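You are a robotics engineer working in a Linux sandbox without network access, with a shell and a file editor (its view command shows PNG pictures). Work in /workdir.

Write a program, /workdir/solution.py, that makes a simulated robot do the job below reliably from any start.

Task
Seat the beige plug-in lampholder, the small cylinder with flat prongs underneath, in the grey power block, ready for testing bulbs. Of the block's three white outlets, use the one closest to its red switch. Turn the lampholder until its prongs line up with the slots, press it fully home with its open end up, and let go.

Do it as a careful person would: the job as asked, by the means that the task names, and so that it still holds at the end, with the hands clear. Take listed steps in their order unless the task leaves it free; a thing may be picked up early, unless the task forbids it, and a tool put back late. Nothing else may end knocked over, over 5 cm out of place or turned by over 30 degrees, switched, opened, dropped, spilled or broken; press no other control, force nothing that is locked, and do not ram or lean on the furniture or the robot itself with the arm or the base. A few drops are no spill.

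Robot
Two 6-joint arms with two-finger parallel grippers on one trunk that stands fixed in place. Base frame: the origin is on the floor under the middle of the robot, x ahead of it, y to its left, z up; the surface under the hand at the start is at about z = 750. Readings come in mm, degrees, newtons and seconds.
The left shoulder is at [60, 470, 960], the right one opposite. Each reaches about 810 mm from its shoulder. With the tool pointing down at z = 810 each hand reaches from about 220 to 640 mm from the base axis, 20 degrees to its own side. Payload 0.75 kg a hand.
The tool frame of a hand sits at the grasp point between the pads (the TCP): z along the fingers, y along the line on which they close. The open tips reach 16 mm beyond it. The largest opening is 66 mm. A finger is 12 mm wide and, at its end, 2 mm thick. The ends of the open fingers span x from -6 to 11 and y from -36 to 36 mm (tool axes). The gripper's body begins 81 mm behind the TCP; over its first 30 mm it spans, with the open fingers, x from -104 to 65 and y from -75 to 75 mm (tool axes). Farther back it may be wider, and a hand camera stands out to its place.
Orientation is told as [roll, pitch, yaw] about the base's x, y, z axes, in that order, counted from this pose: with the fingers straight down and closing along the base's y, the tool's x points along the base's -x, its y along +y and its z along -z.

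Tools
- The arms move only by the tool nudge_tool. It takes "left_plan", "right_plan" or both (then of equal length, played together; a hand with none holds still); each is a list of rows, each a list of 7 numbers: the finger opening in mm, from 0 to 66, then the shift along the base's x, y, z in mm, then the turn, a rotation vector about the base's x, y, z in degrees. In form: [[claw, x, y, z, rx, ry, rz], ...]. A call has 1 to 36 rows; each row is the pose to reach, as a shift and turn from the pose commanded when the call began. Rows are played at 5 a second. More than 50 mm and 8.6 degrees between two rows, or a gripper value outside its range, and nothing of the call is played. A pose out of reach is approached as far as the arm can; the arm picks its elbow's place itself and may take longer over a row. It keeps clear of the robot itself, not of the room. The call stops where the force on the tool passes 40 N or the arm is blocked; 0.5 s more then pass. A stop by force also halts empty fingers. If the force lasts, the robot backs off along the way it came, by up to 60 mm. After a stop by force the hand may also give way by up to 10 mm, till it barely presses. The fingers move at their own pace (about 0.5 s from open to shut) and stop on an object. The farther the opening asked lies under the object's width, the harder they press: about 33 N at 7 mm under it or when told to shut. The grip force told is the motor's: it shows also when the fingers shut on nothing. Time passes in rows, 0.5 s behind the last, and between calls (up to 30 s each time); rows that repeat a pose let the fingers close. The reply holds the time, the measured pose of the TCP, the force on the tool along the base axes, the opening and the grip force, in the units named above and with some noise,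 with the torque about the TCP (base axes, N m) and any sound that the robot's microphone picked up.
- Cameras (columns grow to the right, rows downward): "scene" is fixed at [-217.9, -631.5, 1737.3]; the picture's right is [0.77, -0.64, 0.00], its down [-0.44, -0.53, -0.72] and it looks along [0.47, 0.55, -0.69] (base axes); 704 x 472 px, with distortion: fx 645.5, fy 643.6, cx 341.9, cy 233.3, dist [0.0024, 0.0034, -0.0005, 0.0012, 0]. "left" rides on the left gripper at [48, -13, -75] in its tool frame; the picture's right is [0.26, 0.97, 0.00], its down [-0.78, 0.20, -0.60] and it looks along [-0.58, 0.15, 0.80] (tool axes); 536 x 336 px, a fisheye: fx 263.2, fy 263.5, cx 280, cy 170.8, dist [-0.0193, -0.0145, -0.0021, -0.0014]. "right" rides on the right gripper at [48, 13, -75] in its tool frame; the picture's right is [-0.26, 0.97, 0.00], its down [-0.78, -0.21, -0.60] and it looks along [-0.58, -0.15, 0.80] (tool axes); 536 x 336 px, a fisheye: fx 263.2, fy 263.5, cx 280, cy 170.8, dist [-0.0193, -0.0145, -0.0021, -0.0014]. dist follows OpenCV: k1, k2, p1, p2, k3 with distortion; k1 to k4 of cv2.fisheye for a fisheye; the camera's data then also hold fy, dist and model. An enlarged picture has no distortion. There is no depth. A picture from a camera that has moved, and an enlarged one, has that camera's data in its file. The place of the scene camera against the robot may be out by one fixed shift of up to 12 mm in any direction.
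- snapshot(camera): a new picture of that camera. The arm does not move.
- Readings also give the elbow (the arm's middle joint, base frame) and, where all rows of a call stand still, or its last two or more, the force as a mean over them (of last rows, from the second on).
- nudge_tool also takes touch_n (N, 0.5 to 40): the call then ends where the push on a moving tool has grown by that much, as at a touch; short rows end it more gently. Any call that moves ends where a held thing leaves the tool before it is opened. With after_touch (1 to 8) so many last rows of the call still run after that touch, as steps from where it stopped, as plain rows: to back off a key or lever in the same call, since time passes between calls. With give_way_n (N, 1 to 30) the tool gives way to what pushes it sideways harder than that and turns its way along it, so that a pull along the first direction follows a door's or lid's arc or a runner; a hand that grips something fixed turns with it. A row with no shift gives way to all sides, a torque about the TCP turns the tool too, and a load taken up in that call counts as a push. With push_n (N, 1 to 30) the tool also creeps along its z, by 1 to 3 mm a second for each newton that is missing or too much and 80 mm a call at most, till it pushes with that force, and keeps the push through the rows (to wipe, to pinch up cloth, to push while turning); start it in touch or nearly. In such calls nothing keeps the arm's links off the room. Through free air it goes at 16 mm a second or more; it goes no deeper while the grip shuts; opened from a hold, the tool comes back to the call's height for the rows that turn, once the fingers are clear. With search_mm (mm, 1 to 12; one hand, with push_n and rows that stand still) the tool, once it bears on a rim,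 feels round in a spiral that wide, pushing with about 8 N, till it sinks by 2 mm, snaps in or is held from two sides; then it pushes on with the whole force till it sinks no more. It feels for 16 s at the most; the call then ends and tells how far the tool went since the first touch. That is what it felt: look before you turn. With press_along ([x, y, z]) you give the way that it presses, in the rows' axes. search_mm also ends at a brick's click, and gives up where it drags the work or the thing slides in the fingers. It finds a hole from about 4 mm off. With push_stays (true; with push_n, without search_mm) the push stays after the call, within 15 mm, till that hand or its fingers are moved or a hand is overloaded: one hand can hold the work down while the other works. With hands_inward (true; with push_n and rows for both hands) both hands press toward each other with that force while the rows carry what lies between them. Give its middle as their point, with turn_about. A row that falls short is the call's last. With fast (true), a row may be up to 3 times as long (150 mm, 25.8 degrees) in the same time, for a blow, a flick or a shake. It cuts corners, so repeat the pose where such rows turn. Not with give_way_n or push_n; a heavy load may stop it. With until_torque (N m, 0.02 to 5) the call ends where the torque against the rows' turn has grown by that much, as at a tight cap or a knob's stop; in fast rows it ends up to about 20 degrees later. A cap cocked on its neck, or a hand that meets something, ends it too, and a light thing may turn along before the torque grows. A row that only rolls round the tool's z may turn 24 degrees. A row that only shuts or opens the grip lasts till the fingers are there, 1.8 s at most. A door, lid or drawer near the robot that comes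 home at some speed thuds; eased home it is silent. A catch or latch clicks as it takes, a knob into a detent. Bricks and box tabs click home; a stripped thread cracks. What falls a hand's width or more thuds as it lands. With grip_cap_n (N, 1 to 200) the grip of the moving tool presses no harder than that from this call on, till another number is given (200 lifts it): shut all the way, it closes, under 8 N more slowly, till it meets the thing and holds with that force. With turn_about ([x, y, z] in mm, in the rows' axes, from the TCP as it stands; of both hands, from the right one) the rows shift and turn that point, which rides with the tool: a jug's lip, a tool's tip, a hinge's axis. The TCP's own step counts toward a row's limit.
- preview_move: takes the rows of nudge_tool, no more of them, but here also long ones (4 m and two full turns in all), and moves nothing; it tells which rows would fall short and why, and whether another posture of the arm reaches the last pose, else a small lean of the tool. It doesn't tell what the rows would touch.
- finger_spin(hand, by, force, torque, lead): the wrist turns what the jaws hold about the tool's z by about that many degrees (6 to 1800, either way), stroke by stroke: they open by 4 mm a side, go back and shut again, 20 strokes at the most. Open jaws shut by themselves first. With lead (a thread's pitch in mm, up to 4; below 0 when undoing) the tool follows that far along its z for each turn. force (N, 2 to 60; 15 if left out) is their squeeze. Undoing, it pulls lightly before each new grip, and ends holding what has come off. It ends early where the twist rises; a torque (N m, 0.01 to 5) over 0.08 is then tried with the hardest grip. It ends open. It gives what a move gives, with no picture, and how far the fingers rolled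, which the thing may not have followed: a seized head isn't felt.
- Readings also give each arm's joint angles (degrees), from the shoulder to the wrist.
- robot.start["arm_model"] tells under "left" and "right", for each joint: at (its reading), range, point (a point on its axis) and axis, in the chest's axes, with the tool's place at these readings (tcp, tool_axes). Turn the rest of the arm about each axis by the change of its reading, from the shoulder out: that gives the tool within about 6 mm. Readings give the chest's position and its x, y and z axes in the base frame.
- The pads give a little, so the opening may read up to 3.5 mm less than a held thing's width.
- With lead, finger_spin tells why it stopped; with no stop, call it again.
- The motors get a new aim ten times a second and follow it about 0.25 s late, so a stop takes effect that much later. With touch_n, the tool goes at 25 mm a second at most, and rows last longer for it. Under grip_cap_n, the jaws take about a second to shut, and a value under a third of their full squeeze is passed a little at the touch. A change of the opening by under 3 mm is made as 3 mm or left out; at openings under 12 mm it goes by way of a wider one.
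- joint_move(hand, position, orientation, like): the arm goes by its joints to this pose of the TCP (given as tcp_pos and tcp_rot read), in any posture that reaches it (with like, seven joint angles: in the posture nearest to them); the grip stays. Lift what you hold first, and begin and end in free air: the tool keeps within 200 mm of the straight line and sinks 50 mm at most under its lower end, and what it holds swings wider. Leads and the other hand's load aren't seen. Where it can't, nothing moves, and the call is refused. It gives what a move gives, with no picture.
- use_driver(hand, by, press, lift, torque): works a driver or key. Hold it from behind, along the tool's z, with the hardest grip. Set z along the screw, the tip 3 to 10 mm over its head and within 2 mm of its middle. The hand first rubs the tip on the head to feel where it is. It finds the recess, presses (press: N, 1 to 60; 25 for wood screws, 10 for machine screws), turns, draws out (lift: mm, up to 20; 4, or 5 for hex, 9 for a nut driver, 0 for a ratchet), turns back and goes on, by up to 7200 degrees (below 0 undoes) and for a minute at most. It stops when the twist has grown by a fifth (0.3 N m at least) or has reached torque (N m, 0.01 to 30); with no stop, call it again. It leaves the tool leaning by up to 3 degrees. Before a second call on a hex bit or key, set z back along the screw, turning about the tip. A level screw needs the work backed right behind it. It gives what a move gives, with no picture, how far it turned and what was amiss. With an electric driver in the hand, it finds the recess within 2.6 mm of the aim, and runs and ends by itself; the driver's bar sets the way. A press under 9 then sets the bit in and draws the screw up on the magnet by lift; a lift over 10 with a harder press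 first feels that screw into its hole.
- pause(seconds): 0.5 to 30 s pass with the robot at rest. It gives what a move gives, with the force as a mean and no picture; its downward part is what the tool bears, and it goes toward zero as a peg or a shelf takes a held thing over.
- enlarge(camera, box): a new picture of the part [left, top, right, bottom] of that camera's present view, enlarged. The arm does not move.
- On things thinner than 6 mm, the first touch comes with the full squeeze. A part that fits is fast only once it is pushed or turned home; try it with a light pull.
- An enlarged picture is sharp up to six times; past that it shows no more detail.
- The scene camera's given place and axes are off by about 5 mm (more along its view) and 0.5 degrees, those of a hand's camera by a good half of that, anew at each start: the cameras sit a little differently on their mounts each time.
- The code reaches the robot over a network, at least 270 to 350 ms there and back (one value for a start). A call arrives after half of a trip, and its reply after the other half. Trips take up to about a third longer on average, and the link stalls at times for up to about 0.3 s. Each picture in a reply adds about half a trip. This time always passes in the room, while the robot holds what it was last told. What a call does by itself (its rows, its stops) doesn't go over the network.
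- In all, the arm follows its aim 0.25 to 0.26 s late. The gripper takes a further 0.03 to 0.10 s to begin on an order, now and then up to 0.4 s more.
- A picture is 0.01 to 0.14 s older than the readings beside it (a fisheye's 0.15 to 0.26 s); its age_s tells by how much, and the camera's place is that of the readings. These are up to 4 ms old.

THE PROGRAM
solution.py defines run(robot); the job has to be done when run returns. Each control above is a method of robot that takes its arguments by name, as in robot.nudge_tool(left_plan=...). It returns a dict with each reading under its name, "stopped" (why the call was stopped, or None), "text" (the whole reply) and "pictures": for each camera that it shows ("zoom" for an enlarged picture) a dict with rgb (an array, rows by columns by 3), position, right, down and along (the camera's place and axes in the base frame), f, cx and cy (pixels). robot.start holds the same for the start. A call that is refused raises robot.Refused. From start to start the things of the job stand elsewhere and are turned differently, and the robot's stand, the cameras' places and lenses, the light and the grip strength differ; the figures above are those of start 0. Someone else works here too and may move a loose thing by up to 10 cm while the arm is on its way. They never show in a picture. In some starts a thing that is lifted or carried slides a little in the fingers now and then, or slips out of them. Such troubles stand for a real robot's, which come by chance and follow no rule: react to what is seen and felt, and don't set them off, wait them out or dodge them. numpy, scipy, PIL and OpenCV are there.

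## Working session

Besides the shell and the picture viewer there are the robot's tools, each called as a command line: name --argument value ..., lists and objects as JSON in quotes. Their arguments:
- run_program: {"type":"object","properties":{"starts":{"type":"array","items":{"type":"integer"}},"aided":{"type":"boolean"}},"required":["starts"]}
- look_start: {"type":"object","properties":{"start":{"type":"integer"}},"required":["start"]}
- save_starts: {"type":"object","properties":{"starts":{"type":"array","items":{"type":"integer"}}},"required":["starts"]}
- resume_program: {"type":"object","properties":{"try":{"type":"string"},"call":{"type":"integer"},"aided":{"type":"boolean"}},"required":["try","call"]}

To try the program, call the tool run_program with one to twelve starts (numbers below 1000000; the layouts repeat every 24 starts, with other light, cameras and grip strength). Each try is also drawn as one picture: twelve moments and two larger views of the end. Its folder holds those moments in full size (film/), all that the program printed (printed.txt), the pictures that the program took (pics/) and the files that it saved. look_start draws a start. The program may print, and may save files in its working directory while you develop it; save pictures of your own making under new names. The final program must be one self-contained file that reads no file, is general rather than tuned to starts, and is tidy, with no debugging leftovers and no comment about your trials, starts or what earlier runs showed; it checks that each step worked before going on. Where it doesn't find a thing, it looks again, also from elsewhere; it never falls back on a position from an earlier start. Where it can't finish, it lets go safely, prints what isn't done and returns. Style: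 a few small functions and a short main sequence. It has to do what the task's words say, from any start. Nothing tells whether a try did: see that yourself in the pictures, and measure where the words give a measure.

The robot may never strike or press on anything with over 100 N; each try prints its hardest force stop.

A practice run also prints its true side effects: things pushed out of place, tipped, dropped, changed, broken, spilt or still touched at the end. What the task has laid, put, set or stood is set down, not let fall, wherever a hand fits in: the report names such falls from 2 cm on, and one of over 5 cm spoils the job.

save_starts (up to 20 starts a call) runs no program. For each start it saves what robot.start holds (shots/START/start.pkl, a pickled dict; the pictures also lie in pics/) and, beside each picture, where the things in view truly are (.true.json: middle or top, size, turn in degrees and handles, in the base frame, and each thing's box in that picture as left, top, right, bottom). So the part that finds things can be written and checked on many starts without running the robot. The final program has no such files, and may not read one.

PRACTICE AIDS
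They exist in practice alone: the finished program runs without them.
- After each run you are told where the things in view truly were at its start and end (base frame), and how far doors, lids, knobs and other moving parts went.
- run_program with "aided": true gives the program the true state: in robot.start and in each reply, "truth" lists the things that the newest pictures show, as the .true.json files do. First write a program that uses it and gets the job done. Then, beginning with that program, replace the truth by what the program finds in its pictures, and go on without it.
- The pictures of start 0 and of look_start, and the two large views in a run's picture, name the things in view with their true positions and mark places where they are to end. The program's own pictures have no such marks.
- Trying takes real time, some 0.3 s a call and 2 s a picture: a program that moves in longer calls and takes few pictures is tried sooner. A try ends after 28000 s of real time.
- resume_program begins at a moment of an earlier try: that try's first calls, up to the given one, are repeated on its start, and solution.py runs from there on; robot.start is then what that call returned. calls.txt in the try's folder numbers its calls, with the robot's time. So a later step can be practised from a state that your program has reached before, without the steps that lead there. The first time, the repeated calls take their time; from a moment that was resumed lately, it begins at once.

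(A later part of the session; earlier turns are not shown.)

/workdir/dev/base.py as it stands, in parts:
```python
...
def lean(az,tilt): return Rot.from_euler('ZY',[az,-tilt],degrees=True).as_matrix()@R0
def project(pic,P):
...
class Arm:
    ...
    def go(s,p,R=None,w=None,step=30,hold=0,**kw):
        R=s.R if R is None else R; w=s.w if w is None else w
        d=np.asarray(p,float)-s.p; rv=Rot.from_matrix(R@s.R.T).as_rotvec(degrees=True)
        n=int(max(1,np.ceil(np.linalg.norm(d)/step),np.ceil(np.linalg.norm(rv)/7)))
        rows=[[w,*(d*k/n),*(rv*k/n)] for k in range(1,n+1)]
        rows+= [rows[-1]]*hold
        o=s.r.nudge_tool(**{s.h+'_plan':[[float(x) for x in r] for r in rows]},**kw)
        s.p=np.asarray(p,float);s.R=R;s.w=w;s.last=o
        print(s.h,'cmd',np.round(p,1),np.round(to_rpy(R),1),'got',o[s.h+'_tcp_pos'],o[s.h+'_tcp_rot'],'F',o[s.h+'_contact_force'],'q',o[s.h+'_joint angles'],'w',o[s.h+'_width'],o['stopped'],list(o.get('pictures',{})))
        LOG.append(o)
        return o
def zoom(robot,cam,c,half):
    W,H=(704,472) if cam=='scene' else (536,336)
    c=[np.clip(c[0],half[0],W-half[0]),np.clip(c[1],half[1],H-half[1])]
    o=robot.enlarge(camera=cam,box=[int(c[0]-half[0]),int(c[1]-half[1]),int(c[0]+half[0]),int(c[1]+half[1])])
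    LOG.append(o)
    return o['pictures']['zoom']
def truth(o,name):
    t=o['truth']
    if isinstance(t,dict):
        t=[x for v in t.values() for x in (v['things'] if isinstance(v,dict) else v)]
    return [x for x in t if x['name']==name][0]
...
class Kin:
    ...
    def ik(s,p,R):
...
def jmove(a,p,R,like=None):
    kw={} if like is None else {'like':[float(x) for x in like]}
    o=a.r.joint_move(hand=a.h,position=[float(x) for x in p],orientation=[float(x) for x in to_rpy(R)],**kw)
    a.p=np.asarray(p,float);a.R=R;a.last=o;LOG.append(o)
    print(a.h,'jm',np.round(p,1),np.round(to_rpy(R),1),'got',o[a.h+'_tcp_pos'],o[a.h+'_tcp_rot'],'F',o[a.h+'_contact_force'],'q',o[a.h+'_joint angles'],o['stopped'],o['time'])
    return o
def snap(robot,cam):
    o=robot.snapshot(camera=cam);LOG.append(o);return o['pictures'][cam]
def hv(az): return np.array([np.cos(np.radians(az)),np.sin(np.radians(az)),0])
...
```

```bash
cd /workdir; cat > t.py <<'E'
exec(open('dev/base.py').read())
import json
s=pickle.load(open('shots/0/start.pkl','rb'));K={h:Kin(s,h) for h in ['left','right']}
BODY=np.array([[x,y,z] for x,y,z in [(30,75,-81),(30,-75,-81),(65,30,-72),(65,-30,-72),(65,0,-105),(-104,25,-81),(-104,-25,-81),(25,55,-50),(25,-55,-50),(8,38,16),(8,-38,16),(40,40,-200),(40,-40,-200),(30,75,-111),(30,-75,-111)]],float)
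def ok(h,p,R,O,sing=12):
    k=K[h]
    P=p+BODY@R.T
    if np.any((P[:,0]<195)&(P[:,2]<848)): return []
    blk=(np.abs(P[:,0]-O[0])<42)&(P[:,1]>O[1]-215)&(P[:,1]<O[1]+140)&(P[:,2]<800)
    blk|=(np.abs(P[:,0]-O[0])<30)&(P[:,1]>O[1]-200)&(P[:,1]<O[1]-70)&(P[:,2]<815)
    if blk.any(): return []
    return [q for q in k.ik(p,R) if q[3]>42 and abs(q[5])>sing and q[1]<64 and -98<q[5]<119 and abs(q[4])<165 and abs(q[6])<165]
def rng(v):
    out=[];
    for a in v:
        if out and a-out[-1][1]<=5: out[-1][1]=a
        else: out.append([a,a])
    return out
for i in range(24):
    th={}
    for c in ['scene','right','left']:
        for t in json.load(open(f'shots/{i}/pics/000_{c}.true.json'))['things']: th.setdefault(t['name'],t)
    L=np.array(th['plug-in lampholder']['centre']);yaw=th['plug-in lampholder']['yaw'];O=np.array(th['right bench outlet']['centre'])
    line=f'{i} {L[:2]} {yaw} {O[:2]}'
    for h in K:
        tilt=53
        G=[a for a in range(-180,180,5) if all(ok(h,np.r_[L[:2],792]+d,lean(a,tilt),O) for d in [0,-hv(a)*45+[0,0,15]])]
        I=[a for a in range(-180,180,5) if all(ok(h,np.r_[O[:2],z],lean(a,tilt),O) for z in [817,860])]
        D=[(a,b) for a in G for b in I if abs((b-a-(90-yaw)+90)%180-90)<=2.5]
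        line+=f' | {h[0]} G{rng(G)} I{rng(I)} direct {len(D)}'
    print(line)
E
python3 t.py
```

```text
0 [311. -73.] 176.0 [490. -95.] | l G[[-135, -70]] I[[-80, -60], [-45, -25]] direct 4 | r G[[70, 145]] I[[-40, 30], [50, 55], [90, 90], [125, 125]] direct 12
1 [225. -52.] 27.0 [490. -45.] | l G[[-155, -145]] I[[-95, -65], [-35, -5]] direct 3 | r G[[-180, -175], [145, 175]] I[[-25, 30], [90, 90]] direct 1
2 [229.  37.] 173.0 [540. -95.] | l G[[-180, -135]] I[] direct 0 | r G[[135, 160]] I[[-30, 25], [50, 55], [90, 90]] direct 2
3 [241. 167.] -149.0 [490.   5.] | l G[[-180, -110], [150, 175]] I[[-110, -60], [-35, 15]] direct 11 | r G[[110, 120]] I[[-10, 35], [90, 90]] direct 3
4 [348.  67.] 150.0 [490. -45.] | l G[[-150, -25], [25, 45]] I[[-95, -65], [-35, -5]] direct 14 | r G[[25, 55], [70, 120]] I[[-25, 30], [90, 90]] direct 10
5 [308. 123.] 27.0 [490. -45.] | l G[[-175, -75]] I[[-95, -65], [-35, -5]] direct 13 | r G[[80, 120]] I[[-25, 30], [90, 90]] direct 7
6 [273. -58.] 160.0 [490.   5.] | l G[[-145, -90]] I[[-110, -60], [-35, 15]] direct 11 | r G[[90, 175]] I[[-10, 35], [90, 90]] direct 5
7 [335. -16.] 94.0 [540. -45.] | l G[[-140, -50]] I[[-80, -55], [-35, -15]] direct 6 | r G[[50, 150]] I[[-15, 30], [55, 55], [90, 90]] direct 2
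8 [367.  94.] -129.0 [490. -45.] | l G[[-155, 50]] I[[-95, -65], [-35, -5]] direct 16 | r G[[10, 50], [75, 110]] I[[-25, 30], [90, 90]] direct 1
9 [332.  71.] -57.0 [490.   5.] | l G[[-135, -55]] I[[-110, -60], [-35, 15]] direct 7 | r G[[55, 60], [70, 130]] I[[-10, 35], [90, 90]] direct 4
10 [385. 167.] -40.0 [490.   5.] | l G[[-160, 75]] I[[-110, -60], [-35, 15]] direct 32 | r G[[45, 50], [75, 80]] I[[-10, 35], [90, 90]] direct 4
11 [416.  81.] -33.0 [540.   5.] | l G[[-125, 45]] I[[-90, -60], [-30, 5]] direct 14 | r G[[10, 45], [70, 105]] I[[0, 30], [90, 90]] direct 4
12 [452.   8.] 111.0 [540.   5.] | l G[[-95, -55], [-45, 15]] I[[-90, -60], [-30, 5]] direct 12 | r G[[-10, 40], [60, 95]] I[[0, 30], [90, 90]] direct 5
13 [419. -23.] 28.0 [490. -95.] | l G[[-35, 10]] I[[-80, -60], [-45, -25]] direct 0 | r G[[-25, 35]] I[[-40, 30], [50, 55], [90, 90], [125, 125]] direct 3
14 [232.  33.] 32.0 [490. -95.] | l G[[-175, -120]] I[[-80, -60], [-45, -25]] direct 5 | r G[[120, 160]] I[[-40, 30], [50, 55], [90, 90], [125, 125]] direct 7
15 [375. -35.] -112.0 [490.   5.] | l G[[-105, 10]] I[[-110, -60], [-35, 15]] direct 17 | r G[[-35, 105]] I[[-10, 35], [90, 90]] direct 11
16 [461. -76.] 161.0 [540. -45.] | l G[[-40, -15]] I[[-80, -55], [-35, -15]] direct 0 | r G[[-35, 60]] I[[-15, 30], [55, 55], [90, 90]] direct 3
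17 [339. 120.] 164.0 [490. -45.] | l G[[-170, -45], [45, 65]] I[[-95, -65], [-35, -5]] direct 13 | r G[[45, 50], [80, 115]] I[[-25, 30], [90, 90]] direct 7
18 [237. -83.] 4.0 [490. -95.] | l G[[-145, -115]] I[[-80, -60], [-45, -25]] direct 5 | r G[[-180, -170], [115, 175]] I[[-40, 30], [50, 55], [90, 90], [125, 125]] direct 6
19 [375.  40.] 106.0 [490. -95.] | l G[[-140, 35]] I[[-80, -60], [-45, -25]] direct 10 | r G[[-10, 105]] I[[-40, 30], [50, 55], [90, 90], [125, 125]] direct 15
20 [385.  -8.] -60.0 [540.   5.] | l G[[-125, 20]] I[[-90, -60], [-30, 5]] direct 12 | r G[[-25, 125]] I[[0, 30], [90, 90]] direct 8
21 [ 344. -108.] -119.0 [540. -45.] | l G[[-115, -75], [-50, -30]] I[[-80, -55], [-35, -15]] direct 8 | r G[[-60, -30], [30, 165]] I[[-15, 30], [55, 55], [90, 90]] direct 12
22 [316.  99.] 11.0 [490. -45.] | l G[[-165, -70]] I[[-95, -65], [-35, -5]] direct 12 | r G[[75, 125]] I[[-25, 30], [90, 90]] direct 11
23 [ 228. -120.] -96.0 [490. -95.] | l G[[-140, -135]] I[[-80, -60], [-45, -25]] direct 0 | r G[[-180, -150], [135, 175]] I[[-40, 30], [50, 55], [90, 90], [125, 125]] direct 15
```

```bash
cd /workdir; cat > dev/e4.py <<'E'
BODY=np.array([(30,75,-81),(30,-75,-81),(65,30,-72),(65,-30,-72),(65,0,-105),(-104,25,-81),(-104,-25,-81),(25,55,-50),(25,-55,-50),(8,38,16),(8,-38,16),(40,40,-200),(40,-40,-200),(30,75,-111),(30,-75,-111)],float)
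def ok(k,p,R,O,sing=15):
    P=p+BODY@R.T
    if np.any((P[:,0]<200)&(P[:,2]<853)): return []
    blk=(np.abs(P[:,0]-O[0])<45)&(P[:,1]>O[1]-215)&(P[:,1]<O[1]+140)&(P[:,2]<815)
    if blk.any(): return []
    return [q for q in k.ik(p,R) if q[3]>42 and abs(q[5])>sing and q[1]<64 and -98<q[5]<119 and abs(q[4])<165 and abs(q[6])<165]
def run(robot):
    t=truth(robot.start,'plug-in lampholder');L=np.array(t['centre']);O=np.array(truth(robot.start,'right bench outlet')['centre'])+[0,0,9]
    A={h:Arm(robot,h) for h in ['left','right']};K={h:Kin(robot.start,h) for h in A}
    D=[]
    def park(h): 
        s=1 if h=='left' else -1
        jmove(A[h],[350,330*s,1030],lean(-20*s,0),[20,0,0,90,0,90,0])
    for h in A: park(h)
    D.append(('scene',snap(robot,'scene')))
    for h in A:
        s=1 if h=='left' else -1
        jmove(A[h],[330,110*s,1000],lean(-15*s,-15),[50,30,0,60,0,100,40])
        D.append(('survey',snap(robot,h)))
        park(h)
    best=None
    for h in A:
        for az in range(-180,180,10):
            p=np.r_[L[:2],800]-hv(az)*50;R=lean(az,53)
            q=ok(K[h],p,R,O);q2=ok(K[h],p+[0,0,80],R,O)
            if q and q2:
                c=abs(q[0][3]-95)+abs(abs(q[0][5])-45)
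                if best is None or c<best[0]: best=(c,h,az,min(q2,key=lambda x:abs(x[4])+abs(x[6])))
    _,h,az,q=best;a=A[h];R=lean(az,53);p=np.r_[L[:2],800]-hv(az)*50
    jmove(a,p+[0,0,80],R,q)
    a.go(p+[0,0,15],R,hold=3)
    pic=snap(robot,h);D.append(('side',pic))
    D.append(('sidezoom',zoom(robot,h,project(pic,L),(95,95))))
    a.go(p+[0,0,90],R)
    best=None
    for az in range(-180,180,10):
        p=O+[0,0,55]-hv(az)*30;R=lean(az,53)
        q=ok(K[h],p,R,O);q2=ok(K[h],p+[0,0,60],R,O)
        if q and q2:
            c=abs(q[0][3]-95)+abs(abs(q[0][5])-45)
            if best is None or c<best[0]: best=(c,az,min(q2,key=lambda x:abs(x[4])+abs(x[6])))
    if best:
        _,az,q=best;p=O+[0,0,55]-hv(az)*30;R=lean(az,53)
        jmove(a,p+[0,0,60],R,q);a.go(p,R,hold=3)
        pic=snap(robot,h);D.append(('block',pic))
        D.append(('blockzoom',zoom(robot,h,project(pic,O),(120,80))))
    pickle.dump(dict(D=D,L=t,O=O,h=h),open('log.pkl','wb'))
E
cat dev/base.py dev/e4.py > solution.py; sed -i 's/^        print(s.h/        if 0: print(s.h/; s/^    print(a.h/    if 0: print(a.h/' solution.py
```

```text
(no output)
```

run_program --starts '[1,4,7,12,16,19]' --aided true

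```text
start 1: the program ran to its end; ended at 28 s after 18 calls; force stops 0; side effects: none; picture: runs/009_start1/film.png
truly, at the start (base frame, mm): plug-in lampholder middle [225.0, -52.0, 778.0], turned 27.0 degrees; right bench outlet middle [490.0, -45.0, 781.0], turned -90.0 degrees; dimmer knob middle [490.0, -213.0, 797.0], turned to 135.0 degrees (shut -135.0, open 135.0); power block switch middle [490.0, -142.0, 794.0], turned to -12.0 degrees (shut -12.0, open 12.0); reset button middle [480.0, -84.0, 792.0], slid to -0.0 (shut 0.0, open 3.0); pliers middle [433.0, -249.0, 758.0], turned 88.0 degrees; test button middle [500.0, -84.0, 792.0], slid to -0.0 (shut 0.0, open 3.0); insulating tape middle [500.0, -322.0, 759.0], turned -90.0 degrees; cross screwdriver middle [595.0, -225.0, 765.0], turned -84.0 degrees; battery cap middle [575.0, 73.0, 759.0], turned 99.0 degrees; voltage pen middle [585.0, 0.0, 759.0], turned 99.0 degrees; outlet tester middle [578.0, 159.0, 763.0], turned -107.0 degrees; chrome cover plate middle [700.0, -80.0, 760.0], turned -90.0 degrees; sponge middle [600.0, -520.0, 816.0]
truly, at the end (base frame, mm): plug-in lampholder middle [225.0, -52.0, 778.0], turned 27.0 degrees; right bench outlet middle [490.0, -45.0, 781.0], turned -90.0 degrees; reset button middle [480.0, -84.0, 792.0], slid to -0.0 (shut 0.0, open 3.0); test button middle [500.0, -84.0, 792.0], slid to -0.0 (shut 0.0, open 3.0); power block switch middle [490.0, -142.0, 794.0], turned to -12.0 degrees (shut -12.0, open 12.0); voltage pen button middle [588.0, -14.0, 770.0], slid to -0.0 (shut 0.0, open 2.0); voltage pen middle [585.0, 0.0, 759.0], turned 99.0 degrees; battery cap middle [575.0, 73.0, 759.0], turned 99.0 degrees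; dimmer knob middle [490.0, -213.0, 797.0], turned to 135.0 degrees (shut -135.0, open 135.0); outlet tester middle [578.0, 159.0, 763.0], turned -107.0 degrees; cross screwdriver middle [595.0, -225.0, 765.0], turned -84.0 degrees; chrome cover plate middle [700.0, -80.0, 760.0], turned -90.0 degrees; pliers middle [433.0, -249.0, 758.0], turned 88.0 degrees; insulating tape middle [500.0, -322.0, 759.0], turned -90.0 degrees; sponge middle [600.0, -520.0, 816.0]; parts dish middle [840.0, 45.0, 771.0], turned -90.0 degrees
truly, parts that move: dimmer knob turns from -135 (shut) to 135 (open) degrees: 135 at the start, 135 to 135 on the way, 135 at the end; power block switch turns from -12 (shut) to 12 (open) degrees: -12 at the start, -12 to -12 on the way, -12 at the end; reset button slides from 0 (shut) to 3 (open) mm: -0 at the start, -0 to -0 on the way, -0 at the end; test button slides from 0 (shut) to 3 (open) mm: -0 at the start, -0 to -0 on the way, -0 at the end; fourth lampholder turns from -2 (shut) to 2 (open) degrees: 0 at the start, 0 to 0 on the way, 0 at the end; voltage pen button slides from 0 (shut) to 2 (open) mm: -0 at the start, -0 to -0 on the way, -0 at the end

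start 4: the program ran to its end; ended at 23 s after 18 calls; force stops 0; side effects: none; picture: runs/009_start4/film.png
truly, at the start (base frame, mm): plug-in lampholder middle [348.0, 67.0, 778.0], turned 150.0 degrees; right bench outlet middle [490.0, -45.0, 781.0], turned -90.0 degrees; reset button middle [480.0, -84.0, 792.0], slid to -0.0 (shut 0.0, open 3.0); power block switch middle [490.0, -142.0, 794.0], turned to -12.0 degrees (shut -12.0, open 12.0); test button middle [500.0, -84.0, 792.0], slid to -0.0 (shut 0.0, open 3.0); dimmer knob middle [490.0, -213.0, 797.0], turned to 135.0 degrees (shut -135.0, open 135.0); pliers middle [433.0, -249.0, 758.0], turned 88.0 degrees; battery cap middle [575.0, 73.0, 759.0], turned 99.0 degrees; outlet tester middle [578.0, 159.0, 763.0], turned -107.0 degrees; voltage pen middle [585.0, 0.0, 759.0], turned 99.0 degrees; insulating tape middle [500.0, -322.0, 759.0], turned -90.0 degrees; cross screwdriver middle [595.0, -225.0, 765.0], turned -84.0 degrees; fourth lampholder middle [529.0, 453.0, 767.0], turned to 0.0 degrees (shut -2.0, open 2.0)
truly, at the end (base frame, mm): plug-in lampholder middle [310.0, 94.0, 768.0], turned 159.0 degrees; right bench outlet middle [490.0, -45.0, 781.0], turned -90.0 degrees; reset button middle [480.0, -84.0, 792.0], slid to -0.0 (shut 0.0, open 3.0); test button middle [500.0, -84.0, 792.0], slid to -0.0 (shut 0.0, open 3.0); power block switch middle [490.0, -142.0, 794.0], turned to -12.0 degrees (shut -12.0, open 12.0); voltage pen button middle [588.0, -14.0, 770.0], slid to -0.0 (shut 0.0, open 2.0); dimmer knob middle [490.0, -213.0, 797.0], turned to 135.0 degrees (shut -135.0, open 135.0); voltage pen middle [585.0, 0.0, 759.0], turned 99.0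 degrees; battery cap middle [575.0, 73.0, 759.0], turned 99.0 degrees; cross screwdriver middle [595.0, -225.0, 765.0], turned -84.0 degrees; pliers middle [433.0, -249.0, 758.0], turned 88.0 degrees; chrome cover plate middle [700.0, -80.0, 760.0], turned -90.0 degrees; insulating tape middle [500.0, -322.0, 759.0], turned -90.0 degrees; outlet tester middle [578.0, 159.0, 763.0], turned -107.0 degrees; fourth lampholder middle [529.0, 453.0, 767.0], turned to 0.0 degrees (shut -2.0, open 2.0); extension cord middle [442.0, 538.0, 754.0]
truly, parts that move: reset button slides from 0 (shut) to 3 (open) mm: -0 at the start, -0 to -0 on the way, -0 at the end; power block switch turns from -12 (shut) to 12 (open) degrees: -12 at the start, -12 to -12 on the way, -12 at the end; test button slides from 0 (shut) to 3 (open) mm: -0 at the start, -0 to -0 on the way, -0 at the end; dimmer knob turns from -135 (shut) to 135 (open) degrees: 135 at the start, 135 to 135 on the way, 135 at the end; fourth lampholder turns from -2 (shut) to 2 (open) degrees: 0 at the start, 0 to 0 on the way, 0 at the end; voltage pen button slides from 0 (shut) to 2 (open) mm: -0 at the start, -0 to -0 on the way, -0 at the end

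start 7: the program ran to its end; ended at 25 s after 18 calls; force stops 0; side effects: none; picture: runs/009_start7/film.png
truly, at the start (base frame, mm): plug-in lampholder middle [335.0, -16.0, 778.0], turned 94.0 degrees; right bench outlet middle [540.0, -45.0, 781.0], turned -90.0 degrees; reset button middle [530.0, -84.0, 792.0], slid to -0.0 (shut 0.0, open 3.0); power block switch middle [540.0, -142.0, 794.0], turned to -12.0 degrees (shut -12.0, open 12.0); dimmer knob middle [540.0, -213.0, 797.0], turned to 135.0 degrees (shut -135.0, open 135.0); test button middle [550.0, -84.0, 792.0], slid to -0.0 (shut 0.0, open 3.0); pliers middle [483.0, -249.0, 758.0], turned 88.0 degrees; insulating tape middle [550.0, -322.0, 759.0], turned -90.0 degrees; cross screwdriver middle [645.0, -225.0, 765.0], turned -84.0 degrees; battery cap middle [625.0, 73.0, 759.0], turned 99.0 degrees; outlet tester middle [628.0, 159.0, 763.0], turned -107.0 degrees; voltage pen middle [635.0, 0.0, 759.0], turned 99.0 degrees
truly, at the end (base frame, mm): plug-in lampholder middle [335.0, -16.0, 778.0], turned 94.0 degrees; right bench outlet middle [540.0, -45.0, 781.0], turned -90.0 degrees; reset button middle [530.0, -84.0, 792.0], slid to -0.0 (shut 0.0, open 3.0); test button middle [550.0, -84.0, 792.0], slid to -0.0 (shut 0.0, open 3.0); power block switch middle [540.0, -142.0, 794.0], turned to -12.0 degrees (shut -12.0, open 12.0); voltage pen button middle [638.0, -14.0, 770.0], slid to -0.0 (shut 0.0, open 2.0); voltage pen middle [635.0, 0.0, 759.0], turned 99.0 degrees; battery cap middle [625.0, 73.0, 759.0], turned 99.0 degrees; dimmer knob middle [540.0, -213.0, 797.0], turned to 135.0 degrees (shut -135.0, open 135.0); cross screwdriver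 middle [645.0, -225.0, 765.0], turned -84.0 degrees; pliers middle [483.0, -249.0, 758.0], turned 88.0 degrees; outlet tester middle [628.0, 159.0, 763.0], turned -107.0 degrees; chrome cover plate middle [750.0, -80.0, 760.0], turned -90.0 degrees; insulating tape middle [550.0, -322.0, 759.0], turned -90.0 degrees; parts dish middle [890.0, 45.0, 771.0], turned -90.0 degrees; warm white globe bulb middle [905.0, -127.0, 802.0], turned 180.0 degrees
truly, parts that move: reset button slides from 0 (shut) to 3 (open) mm: -0 at the start, -0 to -0 on the way, -0 at the end; power block switch turns from -12 (shut) to 12 (open) degrees: -12 at the start, -12 to -12 on the way, -12 at the end; dimmer knob turns from -135 (shut) to 135 (open) degrees: 135 at the start, 135 to 135 on the way, 135 at the end; test button slides from 0 (shut) to 3 (open) mm: -0 at the start, -0 to -0 on the way, -0 at the end; voltage pen button slides from 0 (shut) to 2 (open) mm: -0 at the start, -0 to -0 on the way, -0 at the end

start 12: the program ran to its end; ended at 26 s after 18 calls; force stops 0; side effects: none; picture: runs/009_start12/film.png
truly, at the start (base frame, mm): plug-in lampholder middle [452.0, 8.0, 778.0], turned 111.0 degrees; right bench outlet middle [540.0, 5.0, 781.0], turned -90.0 degrees; power block switch middle [540.0, -92.0, 794.0], turned to -12.0 degrees (shut -12.0, open 12.0); dimmer knob middle [540.0, -163.0, 797.0], turned to 135.0 degrees (shut -135.0, open 135.0); reset button middle [530.0, -34.0, 792.0], slid to -0.0 (shut 0.0, open 3.0); pliers middle [483.0, -199.0, 758.0], turned 88.0 degrees; test button middle [550.0, -34.0, 792.0], slid to -0.0 (shut 0.0, open 3.0); insulating tape middle [550.0, -272.0, 759.0], turned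 -90.0 degrees; cross screwdriver middle [645.0, -175.0, 765.0], turned -84.0 degrees; voltage pen middle [635.0, 50.0, 759.0], turned 99.0 degrees
truly, at the end (base frame, mm): plug-in lampholder middle [413.0, -2.0, 768.0], turned 125.0 degrees; right bench outlet middle [540.0, 5.0, 781.0], turned -90.0 degrees; reset button middle [530.0, -34.0, 792.0], slid to -0.0 (shut 0.0, open 3.0); test button middle [550.0, -34.0, 792.0], slid to -0.0 (shut 0.0, open 3.0); voltage pen button middle [638.0, 36.0, 770.0], slid to -0.0 (shut 0.0, open 2.0); power block switch middle [540.0, -92.0, 794.0], turned to -12.0 degrees (shut -12.0, open 12.0); voltage pen middle [635.0, 50.0, 759.0], turned 99.0 degrees; dimmer knob middle [540.0, -163.0, 797.0], turned to 135.0 degrees (shut -135.0, open 135.0); outlet tester middle [628.0, 209.0, 763.0], turned -107.0 degrees; cross screwdriver middle [645.0, -175.0, 765.0], turned -84.0 degrees; chrome cover plate middle [750.0, -30.0, 760.0], turned -90.0 degrees; pliers middle [483.0, -199.0, 758.0], turned 88.0 degrees; insulating tape middle [550.0, -272.0, 759.0], turned -90.0 degrees; parts dish middle [890.0, 95.0, 771.0], turned -90.0 degrees; sponge middle [650.0, -470.0, 816.0]; warm white globe bulb middle [905.0, -77.0, 802.0], turned 180.0 degrees
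truly, parts that move: power block switch turns from -12 (shut) to 12 (open) degrees: -12 at the start, -12 to -12 on the way, -12 at the end; dimmer knob turns from -135 (shut) to 135 (open) degrees: 135 at the start, 135 to 135 on the way, 135 at the end; reset button slides from 0 (shut) to 3 (open) mm: -0 at the start, -0 to -0 on the way, -0 at the end; test button slides from 0 (shut) to 3 (open) mm: -0 at the start, -0 to -0 on the way, -0 at the end; fourth lampholder turns from -2 (shut) to 2 (open) degrees: 0 at the start, 0 to 0 on the way, 0 at the end; voltage pen button slides from 0 (shut) to 2 (open) mm: -0 at the start, -0 to -0 on the way, -0 at the end

start 16: the program ran to its end; ended at 26 s after 18 calls; force stops 0; side effects: none; picture: runs/009_start16/film.png
truly, at the start (base frame, mm): plug-in lampholder middle [461.0, -76.0, 778.0], turned 161.0 degrees; right bench outlet middle [540.0, -45.0, 781.0], turned -90.0 degrees; dimmer knob middle [540.0, -213.0, 797.0], turned to 135.0 degrees (shut -135.0, open 135.0); power block switch middle [540.0, -142.0, 794.0], turned to -12.0 degrees (shut -12.0, open 12.0); reset button middle [530.0, -84.0, 792.0], slid to -0.0 (shut 0.0, open 3.0); pliers middle [483.0, -249.0, 758.0], turned 88.0 degrees; test button middle [550.0, -84.0, 792.0], slid to -0.0 (shut 0.0, open 3.0); insulating tape middle [550.0, -322.0, 759.0], turned -90.0 degrees; battery cap middle [625.0, 73.0, 759.0], turned 99.0 degrees; cross screwdriver middle [645.0, -225.0, 765.0], turned -84.0 degrees; voltage pen middle [635.0, 0.0, 759.0], turned 99.0 degrees; outlet tester middle [628.0, 159.0, 763.0], turned -107.0 degrees
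truly, at the end (base frame, mm): plug-in lampholder middle [416.0, -20.0, 768.0], turned 152.0 degrees; right bench outlet middle [540.0, -45.0, 781.0], turned -90.0 degrees; reset button middle [530.0, -84.0, 792.0], slid to -0.0 (shut 0.0, open 3.0); test button middle [550.0, -84.0, 792.0], slid to -0.0 (shut 0.0, open 3.0); power block switch middle [540.0, -142.0, 794.0], turned to -12.0 degrees (shut -12.0, open 12.0); voltage pen button middle [638.0, -14.0, 770.0], slid to -0.0 (shut 0.0, open 2.0); dimmer knob middle [540.0, -213.0, 797.0], turned to 135.0 degrees (shut -135.0, open 135.0); voltage pen middle [635.0, 0.0, 759.0], turned 99.0 degrees; battery cap middle [625.0, 73.0, 759.0], turned 99.0 degrees; cross screwdriver middle [645.0, -225.0, 765.0], turned -84.0 degrees; pliers middle [483.0, -249.0, 758.0], turned 88.0 degrees; chrome cover plate middle [750.0, -80.0, 760.0], turned -90.0 degrees; insulating tape middle [550.0, -322.0, 759.0], turned -90.0 degrees; outlet tester middle [628.0, 159.0, 763.0], turned -107.0 degrees; fourth lampholder middle [579.0, 453.0, 767.0], turned to 0.0 degrees (shut -2.0, open 2.0); extension cord middle [492.0, 538.0, 754.0]
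truly, parts that move: dimmer knob turns from -135 (shut) to 135 (open) degrees: 135 at the start, 135 to 135 on the way, 135 at the end; power block switch turns from -12 (shut) to 12 (open) degrees: -12 at the start, -12 to -12 on the way, -12 at the end; reset button slides from 0 (shut) to 3 (open) mm: -0 at the start, -0 to -0 on the way, -0 at the end; test button slides from 0 (shut) to 3 (open) mm: -0 at the start, -0 to -0 on the way, -0 at the end; voltage pen button slides from 0 (shut) to 2 (open) mm: -0 at the start, -0 to -0 on the way, -0 at the end; fourth lampholder turns from -2 (shut) to 2 (open) degrees: 0 at the start, 0 to 0 on the way, 0 at the end

start 19: the program ran to its end; ended at 23 s after 18 calls; force stops 0; side effects: none; picture: runs/009_start19/film.png
truly, at the start (base frame, mm): plug-in lampholder middle [375.0, 40.0, 778.0], turned 106.0 degrees; right bench outlet middle [490.0, -95.0, 781.0], turned -90.0 degrees; reset button middle [480.0, -134.0, 792.0], slid to -0.0 (shut 0.0, open 3.0); power block switch middle [490.0, -192.0, 794.0], turned to -12.0 degrees (shut -12.0, open 12.0); dimmer knob middle [490.0, -263.0, 797.0], turned to 135.0 degrees (shut -135.0, open 135.0); test button middle [500.0, -134.0, 792.0], slid to -0.0 (shut 0.0, open 3.0); outlet tester middle [578.0, 109.0, 763.0], turned -107.0 degrees; battery cap middle [575.0, 23.0, 759.0], turned 99.0 degrees; pliers middle [433.0, -299.0, 758.0], turned 88.0 degrees; voltage pen middle [585.0, -50.0, 759.0], turned 99.0 degrees; fourth lampholder middle [529.0, 403.0, 767.0], turned to 0.0 degrees (shut -2.0, open 2.0); insulating tape middle [500.0, -372.0, 759.0], turned -90.0 degrees; cross screwdriver middle [595.0, -275.0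, 765.0], turned -84.0 degrees
truly, at the end (base frame, mm): plug-in lampholder middle [375.0, 40.0, 778.0], turned 106.0 degrees; right bench outlet middle [490.0, -95.0, 781.0], turned -90.0 degrees; reset button middle [480.0, -134.0, 792.0], slid to -0.0 (shut 0.0, open 3.0); test button middle [500.0, -134.0, 792.0], slid to -0.0 (shut 0.0, open 3.0); power block switch middle [490.0, -192.0, 794.0], turned to -12.0 degrees (shut -12.0, open 12.0); voltage pen button middle [588.0, -64.0, 770.0], slid to -0.0 (shut 0.0, open 2.0); voltage pen middle [585.0, -50.0, 759.0], turned 99.0 degrees; dimmer knob middle [490.0, -263.0, 797.0], turned to 135.0 degrees (shut -135.0, open 135.0); battery cap middle [575.0, 23.0, 759.0], turned 99.0 degrees; cross screwdriver middle [595.0, -275.0, 765.0], turned -84.0 degrees; pliers middle [433.0, -299.0, 758.0], turned 88.0 degrees; outlet tester middle [578.0, 109.0, 763.0], turned -107.0 degrees; chrome cover plate middle [700.0, -130.0, 760.0], turned -90.0 degrees; insulating tape middle [500.0, -372.0, 759.0], turned -90.0 degrees; extension cord middle [442.0, 488.0, 754.0]; neutral cord tail middle [431.0, 535.0, 753.0]
truly, parts that move: reset button slides from 0 (shut) to 3 (open) mm: -0 at the start, -0 to -0 on the way, -0 at the end; power block switch turns from -12 (shut) to 12 (open) degrees: -12 at the start, -12 to -12 on the way, -12 at the end; dimmer knob turns from -135 (shut) to 135 (open) degrees: 135 at the start, 135 to 135 on the way, 135 at the end; test button slides from 0 (shut) to 3 (open) mm: -0 at the start, -0 to -0 on the way, -0 at the end; fourth lampholder turns from -2 (shut) to 2 (open) degrees: 0 at the start, 0 to 0 on the way, 0 at the end; third lampholder turns from -2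 (shut) to 2 (open) degrees: 0 at the start, 0 to 0 on the way, 0 at the end; voltage pen button slides from 0 (shut) to 2 (open) mm: -0 at the start, -0 to -0 on the way, -0 at the end
```

```bash
cd /workdir; python3 - <<'E'
import pickle,numpy as np
from PIL import Image
W=Image.new('RGB',(400*5,400*6))
for r,i in enumerate([1,4,7,12,16,19]):
    L=pickle.load(open(f'runs/009_start{i}/log.pkl','rb'))
    for c,(n,p) in enumerate([d for d in L['D'] if d[0] in('survey','side','sidezoom','blockzoom')]):
        im=Image.fromarray(p['rgb']);im.thumbnail((400,400));W.paste(im,(400*c,400*r))
W.save('m.png')
E
```

```text
(no output)
```

View /workdir/m.png

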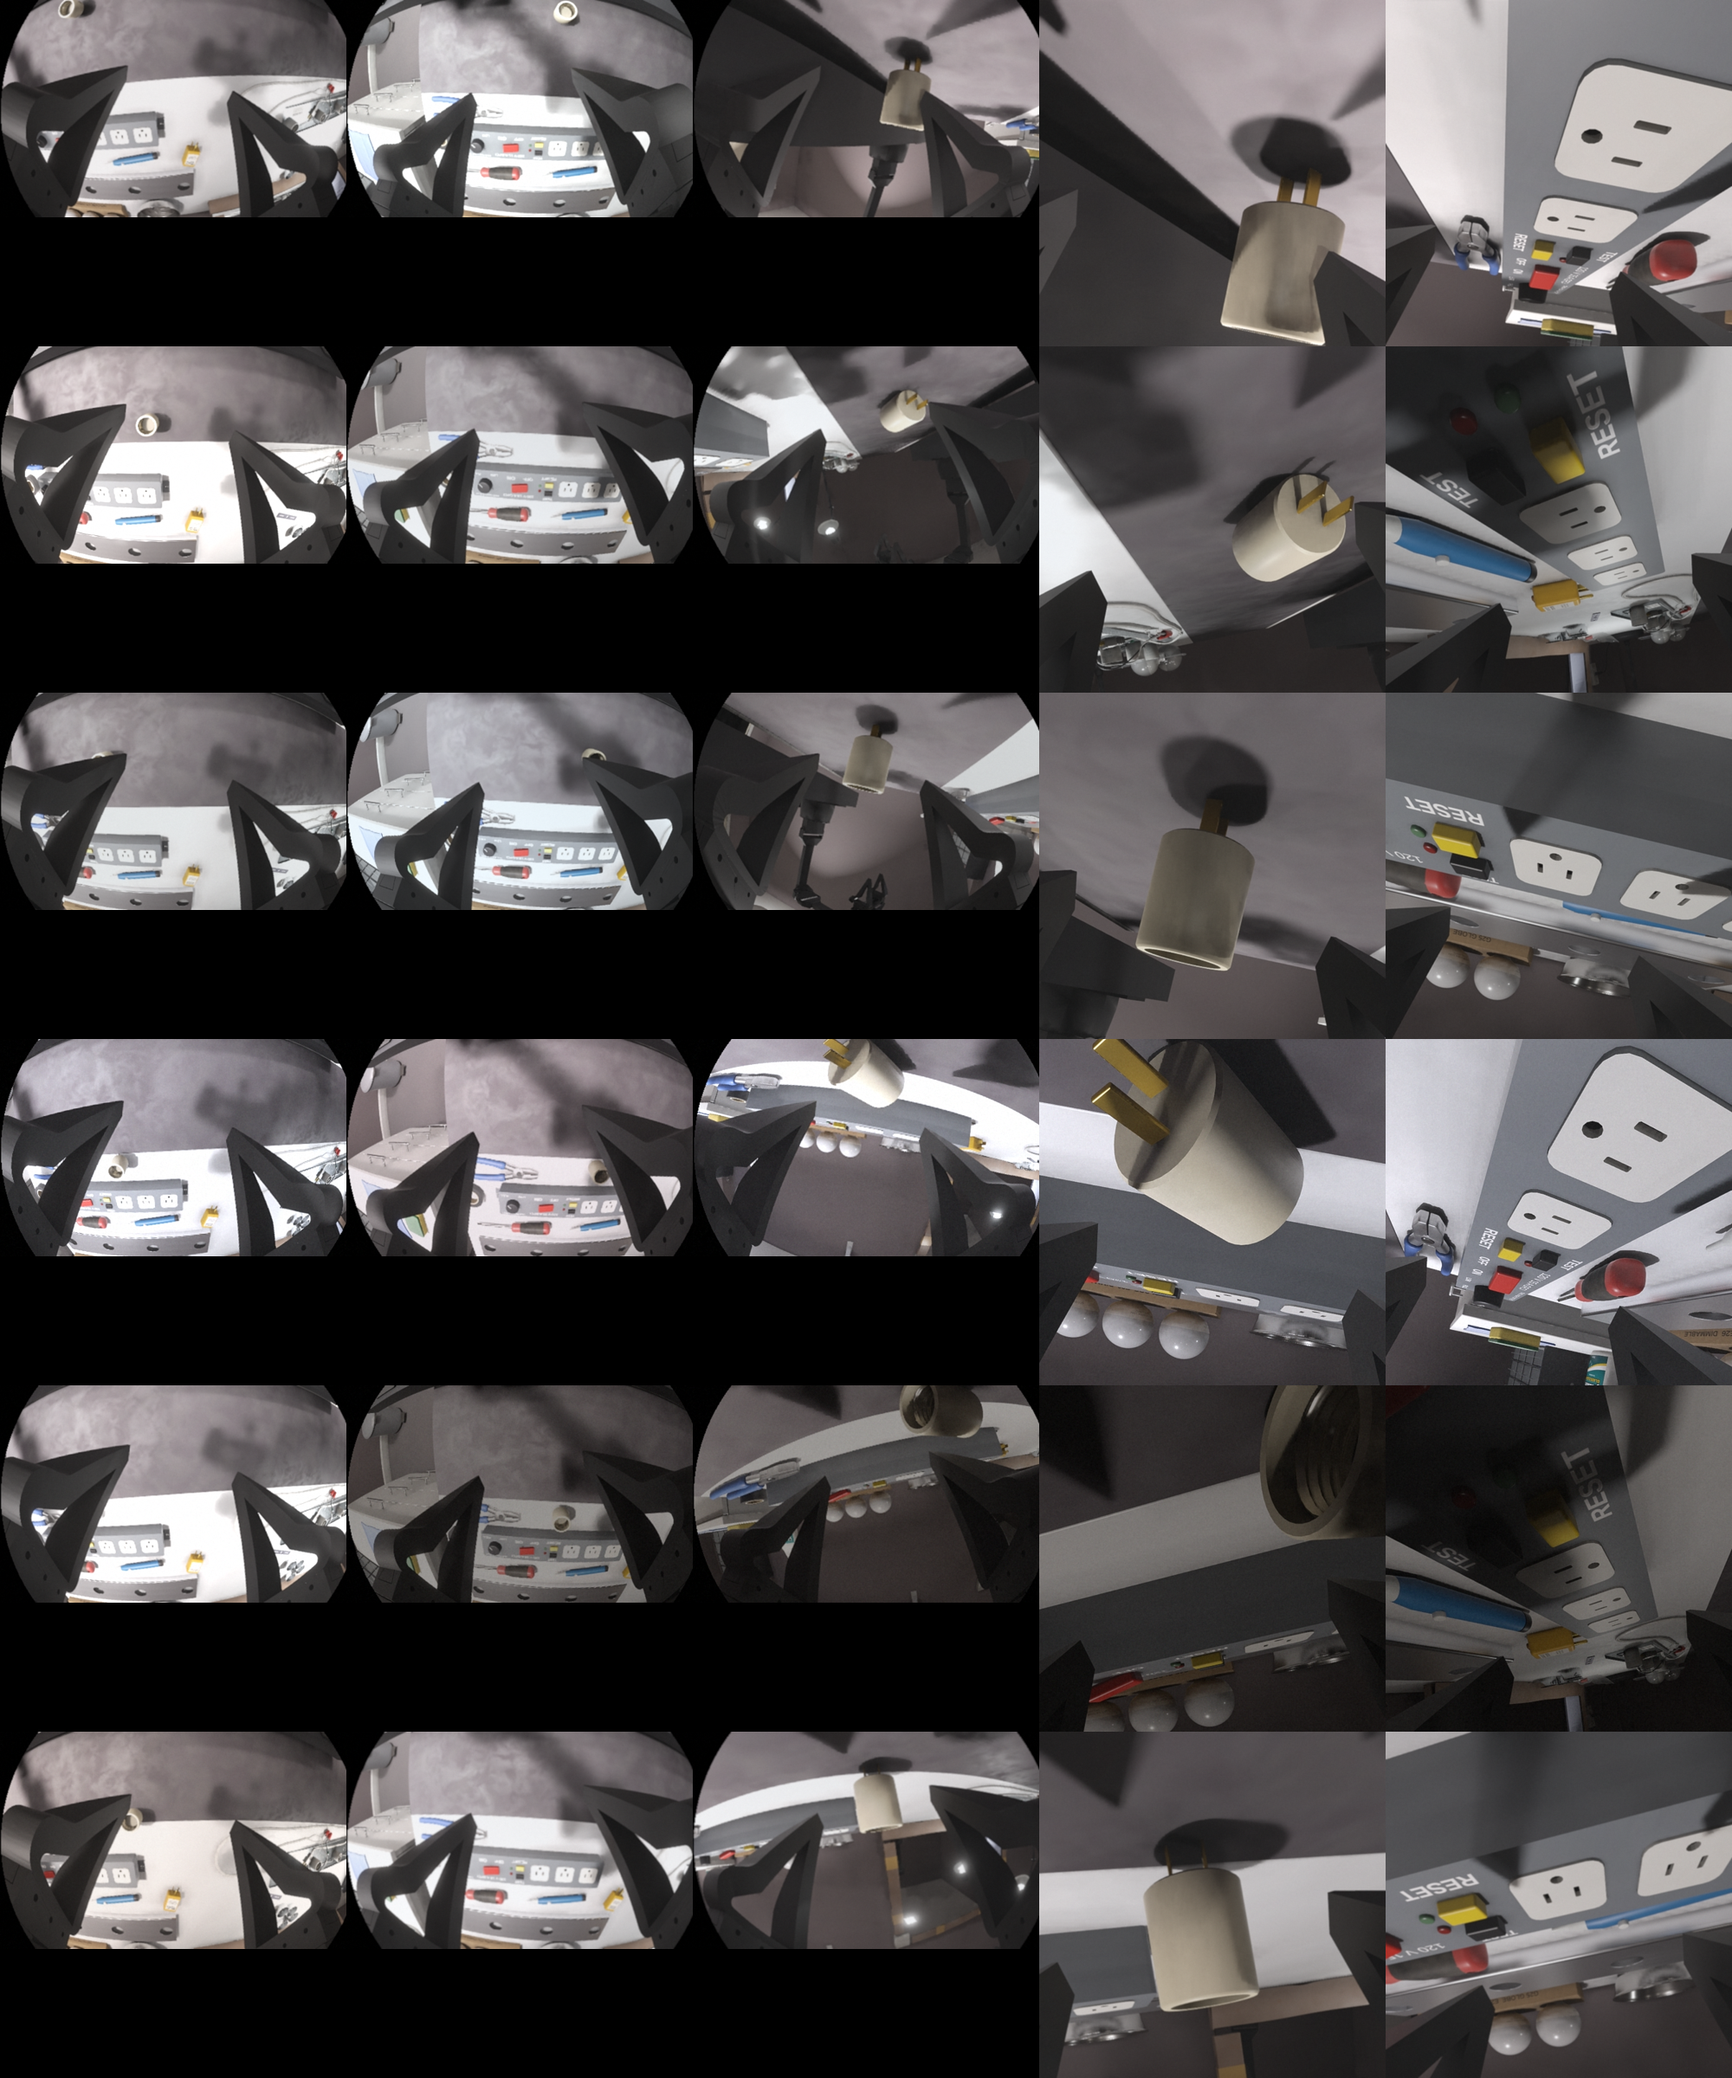

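View /workdir/runs/009_start16/film.png

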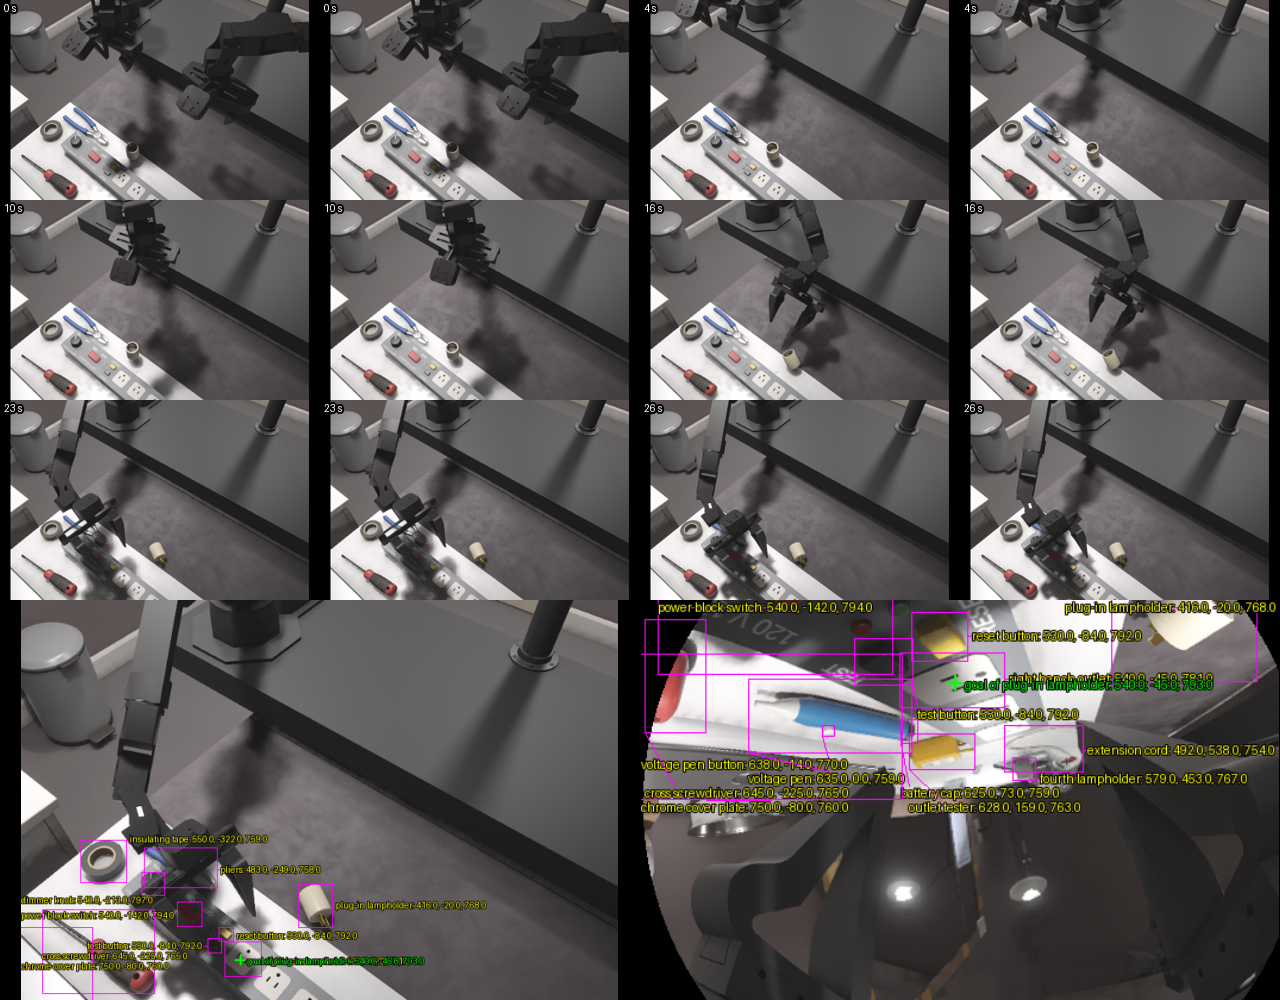

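```bash
cd /workdir; cat > dev/e5.py <<'E'
def run(robot):
    for i in range(8):
        robot.pause(seconds=3)
        o=robot.enlarge(camera='scene',box=[0,0,704,472]) if 0 else robot.snapshot(camera='scene')
        t=truth(o,'plug-in lampholder');print(i,t['centre'],t['yaw'],t['tilt'],end='; ')
E
cat dev/base.py dev/e5.py > solution.py; python3 - <<'E'
from PIL import Image
import glob
fs=sorted(glob.glob('/workdir/runs/009_start16/film/*.png'));print(fs)
W=Image.new('RGB',(1600,400))
for k,f in enumerate([fs[0],fs[2],fs[4],fs[6]]):
    im=Image.open(f);print(im.size);W.paste(im.crop((210,270,410,470)).resize((400,400),Image.LANCZOS),(400*k,0))
W.save('/workdir/m.png')
E
```

```text
['/workdir/runs/009_start16/film/00_0s.png', '/workdir/runs/009_start16/film/01_0s.png', '/workdir/runs/009_start16/film/02_4s.png', '/workdir/runs/009_start16/film/03_4s.png', '/workdir/runs/009_start16/film/04_10s.png', '/workdir/runs/009_start16/film/05_10s.png', '/workdir/runs/009_start16/film/06_16s.png', '/workdir/runs/009_start16/film/07_16s.png', '/workdir/runs/009_start16/film/08_23s.png', '/workdir/runs/009_start16/film/09_23s.png', '/workdir/runs/009_start16/film/10_26s.png', '/workdir/runs/009_start16/film/11_26s.png']
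(640, 400)
(640, 400)
(640, 400)
(640, 400)
```

run_program --starts '[16]' --aided true

```text
start 16: the program ran to its end; ended at 35 s after 16 calls; force stops 0; side effects: none; picture: runs/010_start16/film.png
truly, at the start (base frame, mm): plug-in lampholder middle [461.0, -76.0, 778.0], turned 161.0 degrees; right bench outlet middle [540.0, -45.0, 781.0], turned -90.0 degrees; dimmer knob middle [540.0, -213.0, 797.0], turned to 135.0 degrees (shut -135.0, open 135.0); power block switch middle [540.0, -142.0, 794.0], turned to -12.0 degrees (shut -12.0, open 12.0); reset button middle [530.0, -84.0, 792.0], slid to -0.0 (shut 0.0, open 3.0); pliers middle [483.0, -249.0, 758.0], turned 88.0 degrees; test button middle [550.0, -84.0, 792.0], slid to -0.0 (shut 0.0, open 3.0); insulating tape middle [550.0, -322.0, 759.0], turned -90.0 degrees; battery cap middle [625.0, 73.0, 759.0], turned 99.0 degrees; cross screwdriver middle [645.0, -225.0, 765.0], turned -84.0 degrees; voltage pen middle [635.0, 0.0, 759.0], turned 99.0 degrees; outlet tester middle [628.0, 159.0, 763.0], turned -107.0 degrees
truly, at the end (base frame, mm): plug-in lampholder middle [461.0, -76.0, 778.0], turned 161.0 degrees; right bench outlet middle [540.0, -45.0, 781.0], turned -90.0 degrees; dimmer knob middle [540.0, -213.0, 797.0], turned to 135.0 degrees (shut -135.0, open 135.0); power block switch middle [540.0, -142.0, 794.0], turned to -12.0 degrees (shut -12.0, open 12.0); reset button middle [530.0, -84.0, 792.0], slid to -0.0 (shut 0.0, open 3.0); pliers middle [483.0, -249.0, 758.0], turned 88.0 degrees; test button middle [550.0, -84.0, 792.0], slid to -0.0 (shut 0.0, open 3.0); insulating tape middle [550.0, -322.0, 759.0], turned -90.0 degrees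; battery cap middle [625.0, 73.0, 759.0], turned 99.0 degrees; cross screwdriver middle [645.0, -225.0, 765.0], turned -84.0 degrees; voltage pen middle [635.0, 0.0, 759.0], turned 99.0 degrees; outlet tester middle [628.0, 159.0, 763.0], turned -107.0 degrees
truly, parts that move: dimmer knob turns from -135 (shut) to 135 (open) degrees: 135 at the start, 135 to 135 on the way, 135 at the end; power block switch turns from -12 (shut) to 12 (open) degrees: -12 at the start, -12 to -12 on the way, -12 at the end; reset button slides from 0 (shut) to 3 (open) mm: -0 at the start, -0 to -0 on the way, -0 at the end; test button slides from 0 (shut) to 3 (open) mm: -0 at the start, -0 to -0 on the way, -0 at the end
0 [461.0, -76.0, 778.0] 161.0 0; 1 [461.0, -76.0, 778.0] 161.0 0; 2 [461.0, -76.0, 778.0] 161.0 0; 3 [461.0, -76.0, 778.0] 161.0 0; 4 [461.0, -76.0, 778.0] 161.0 0; 5 [461.0, -76.0, 778.0] 161.0 0; 6 [461.0, -76.0, 778.0] 161.0 0; 7 [461.0, -76.0, 778.0] 161.0 0;
```

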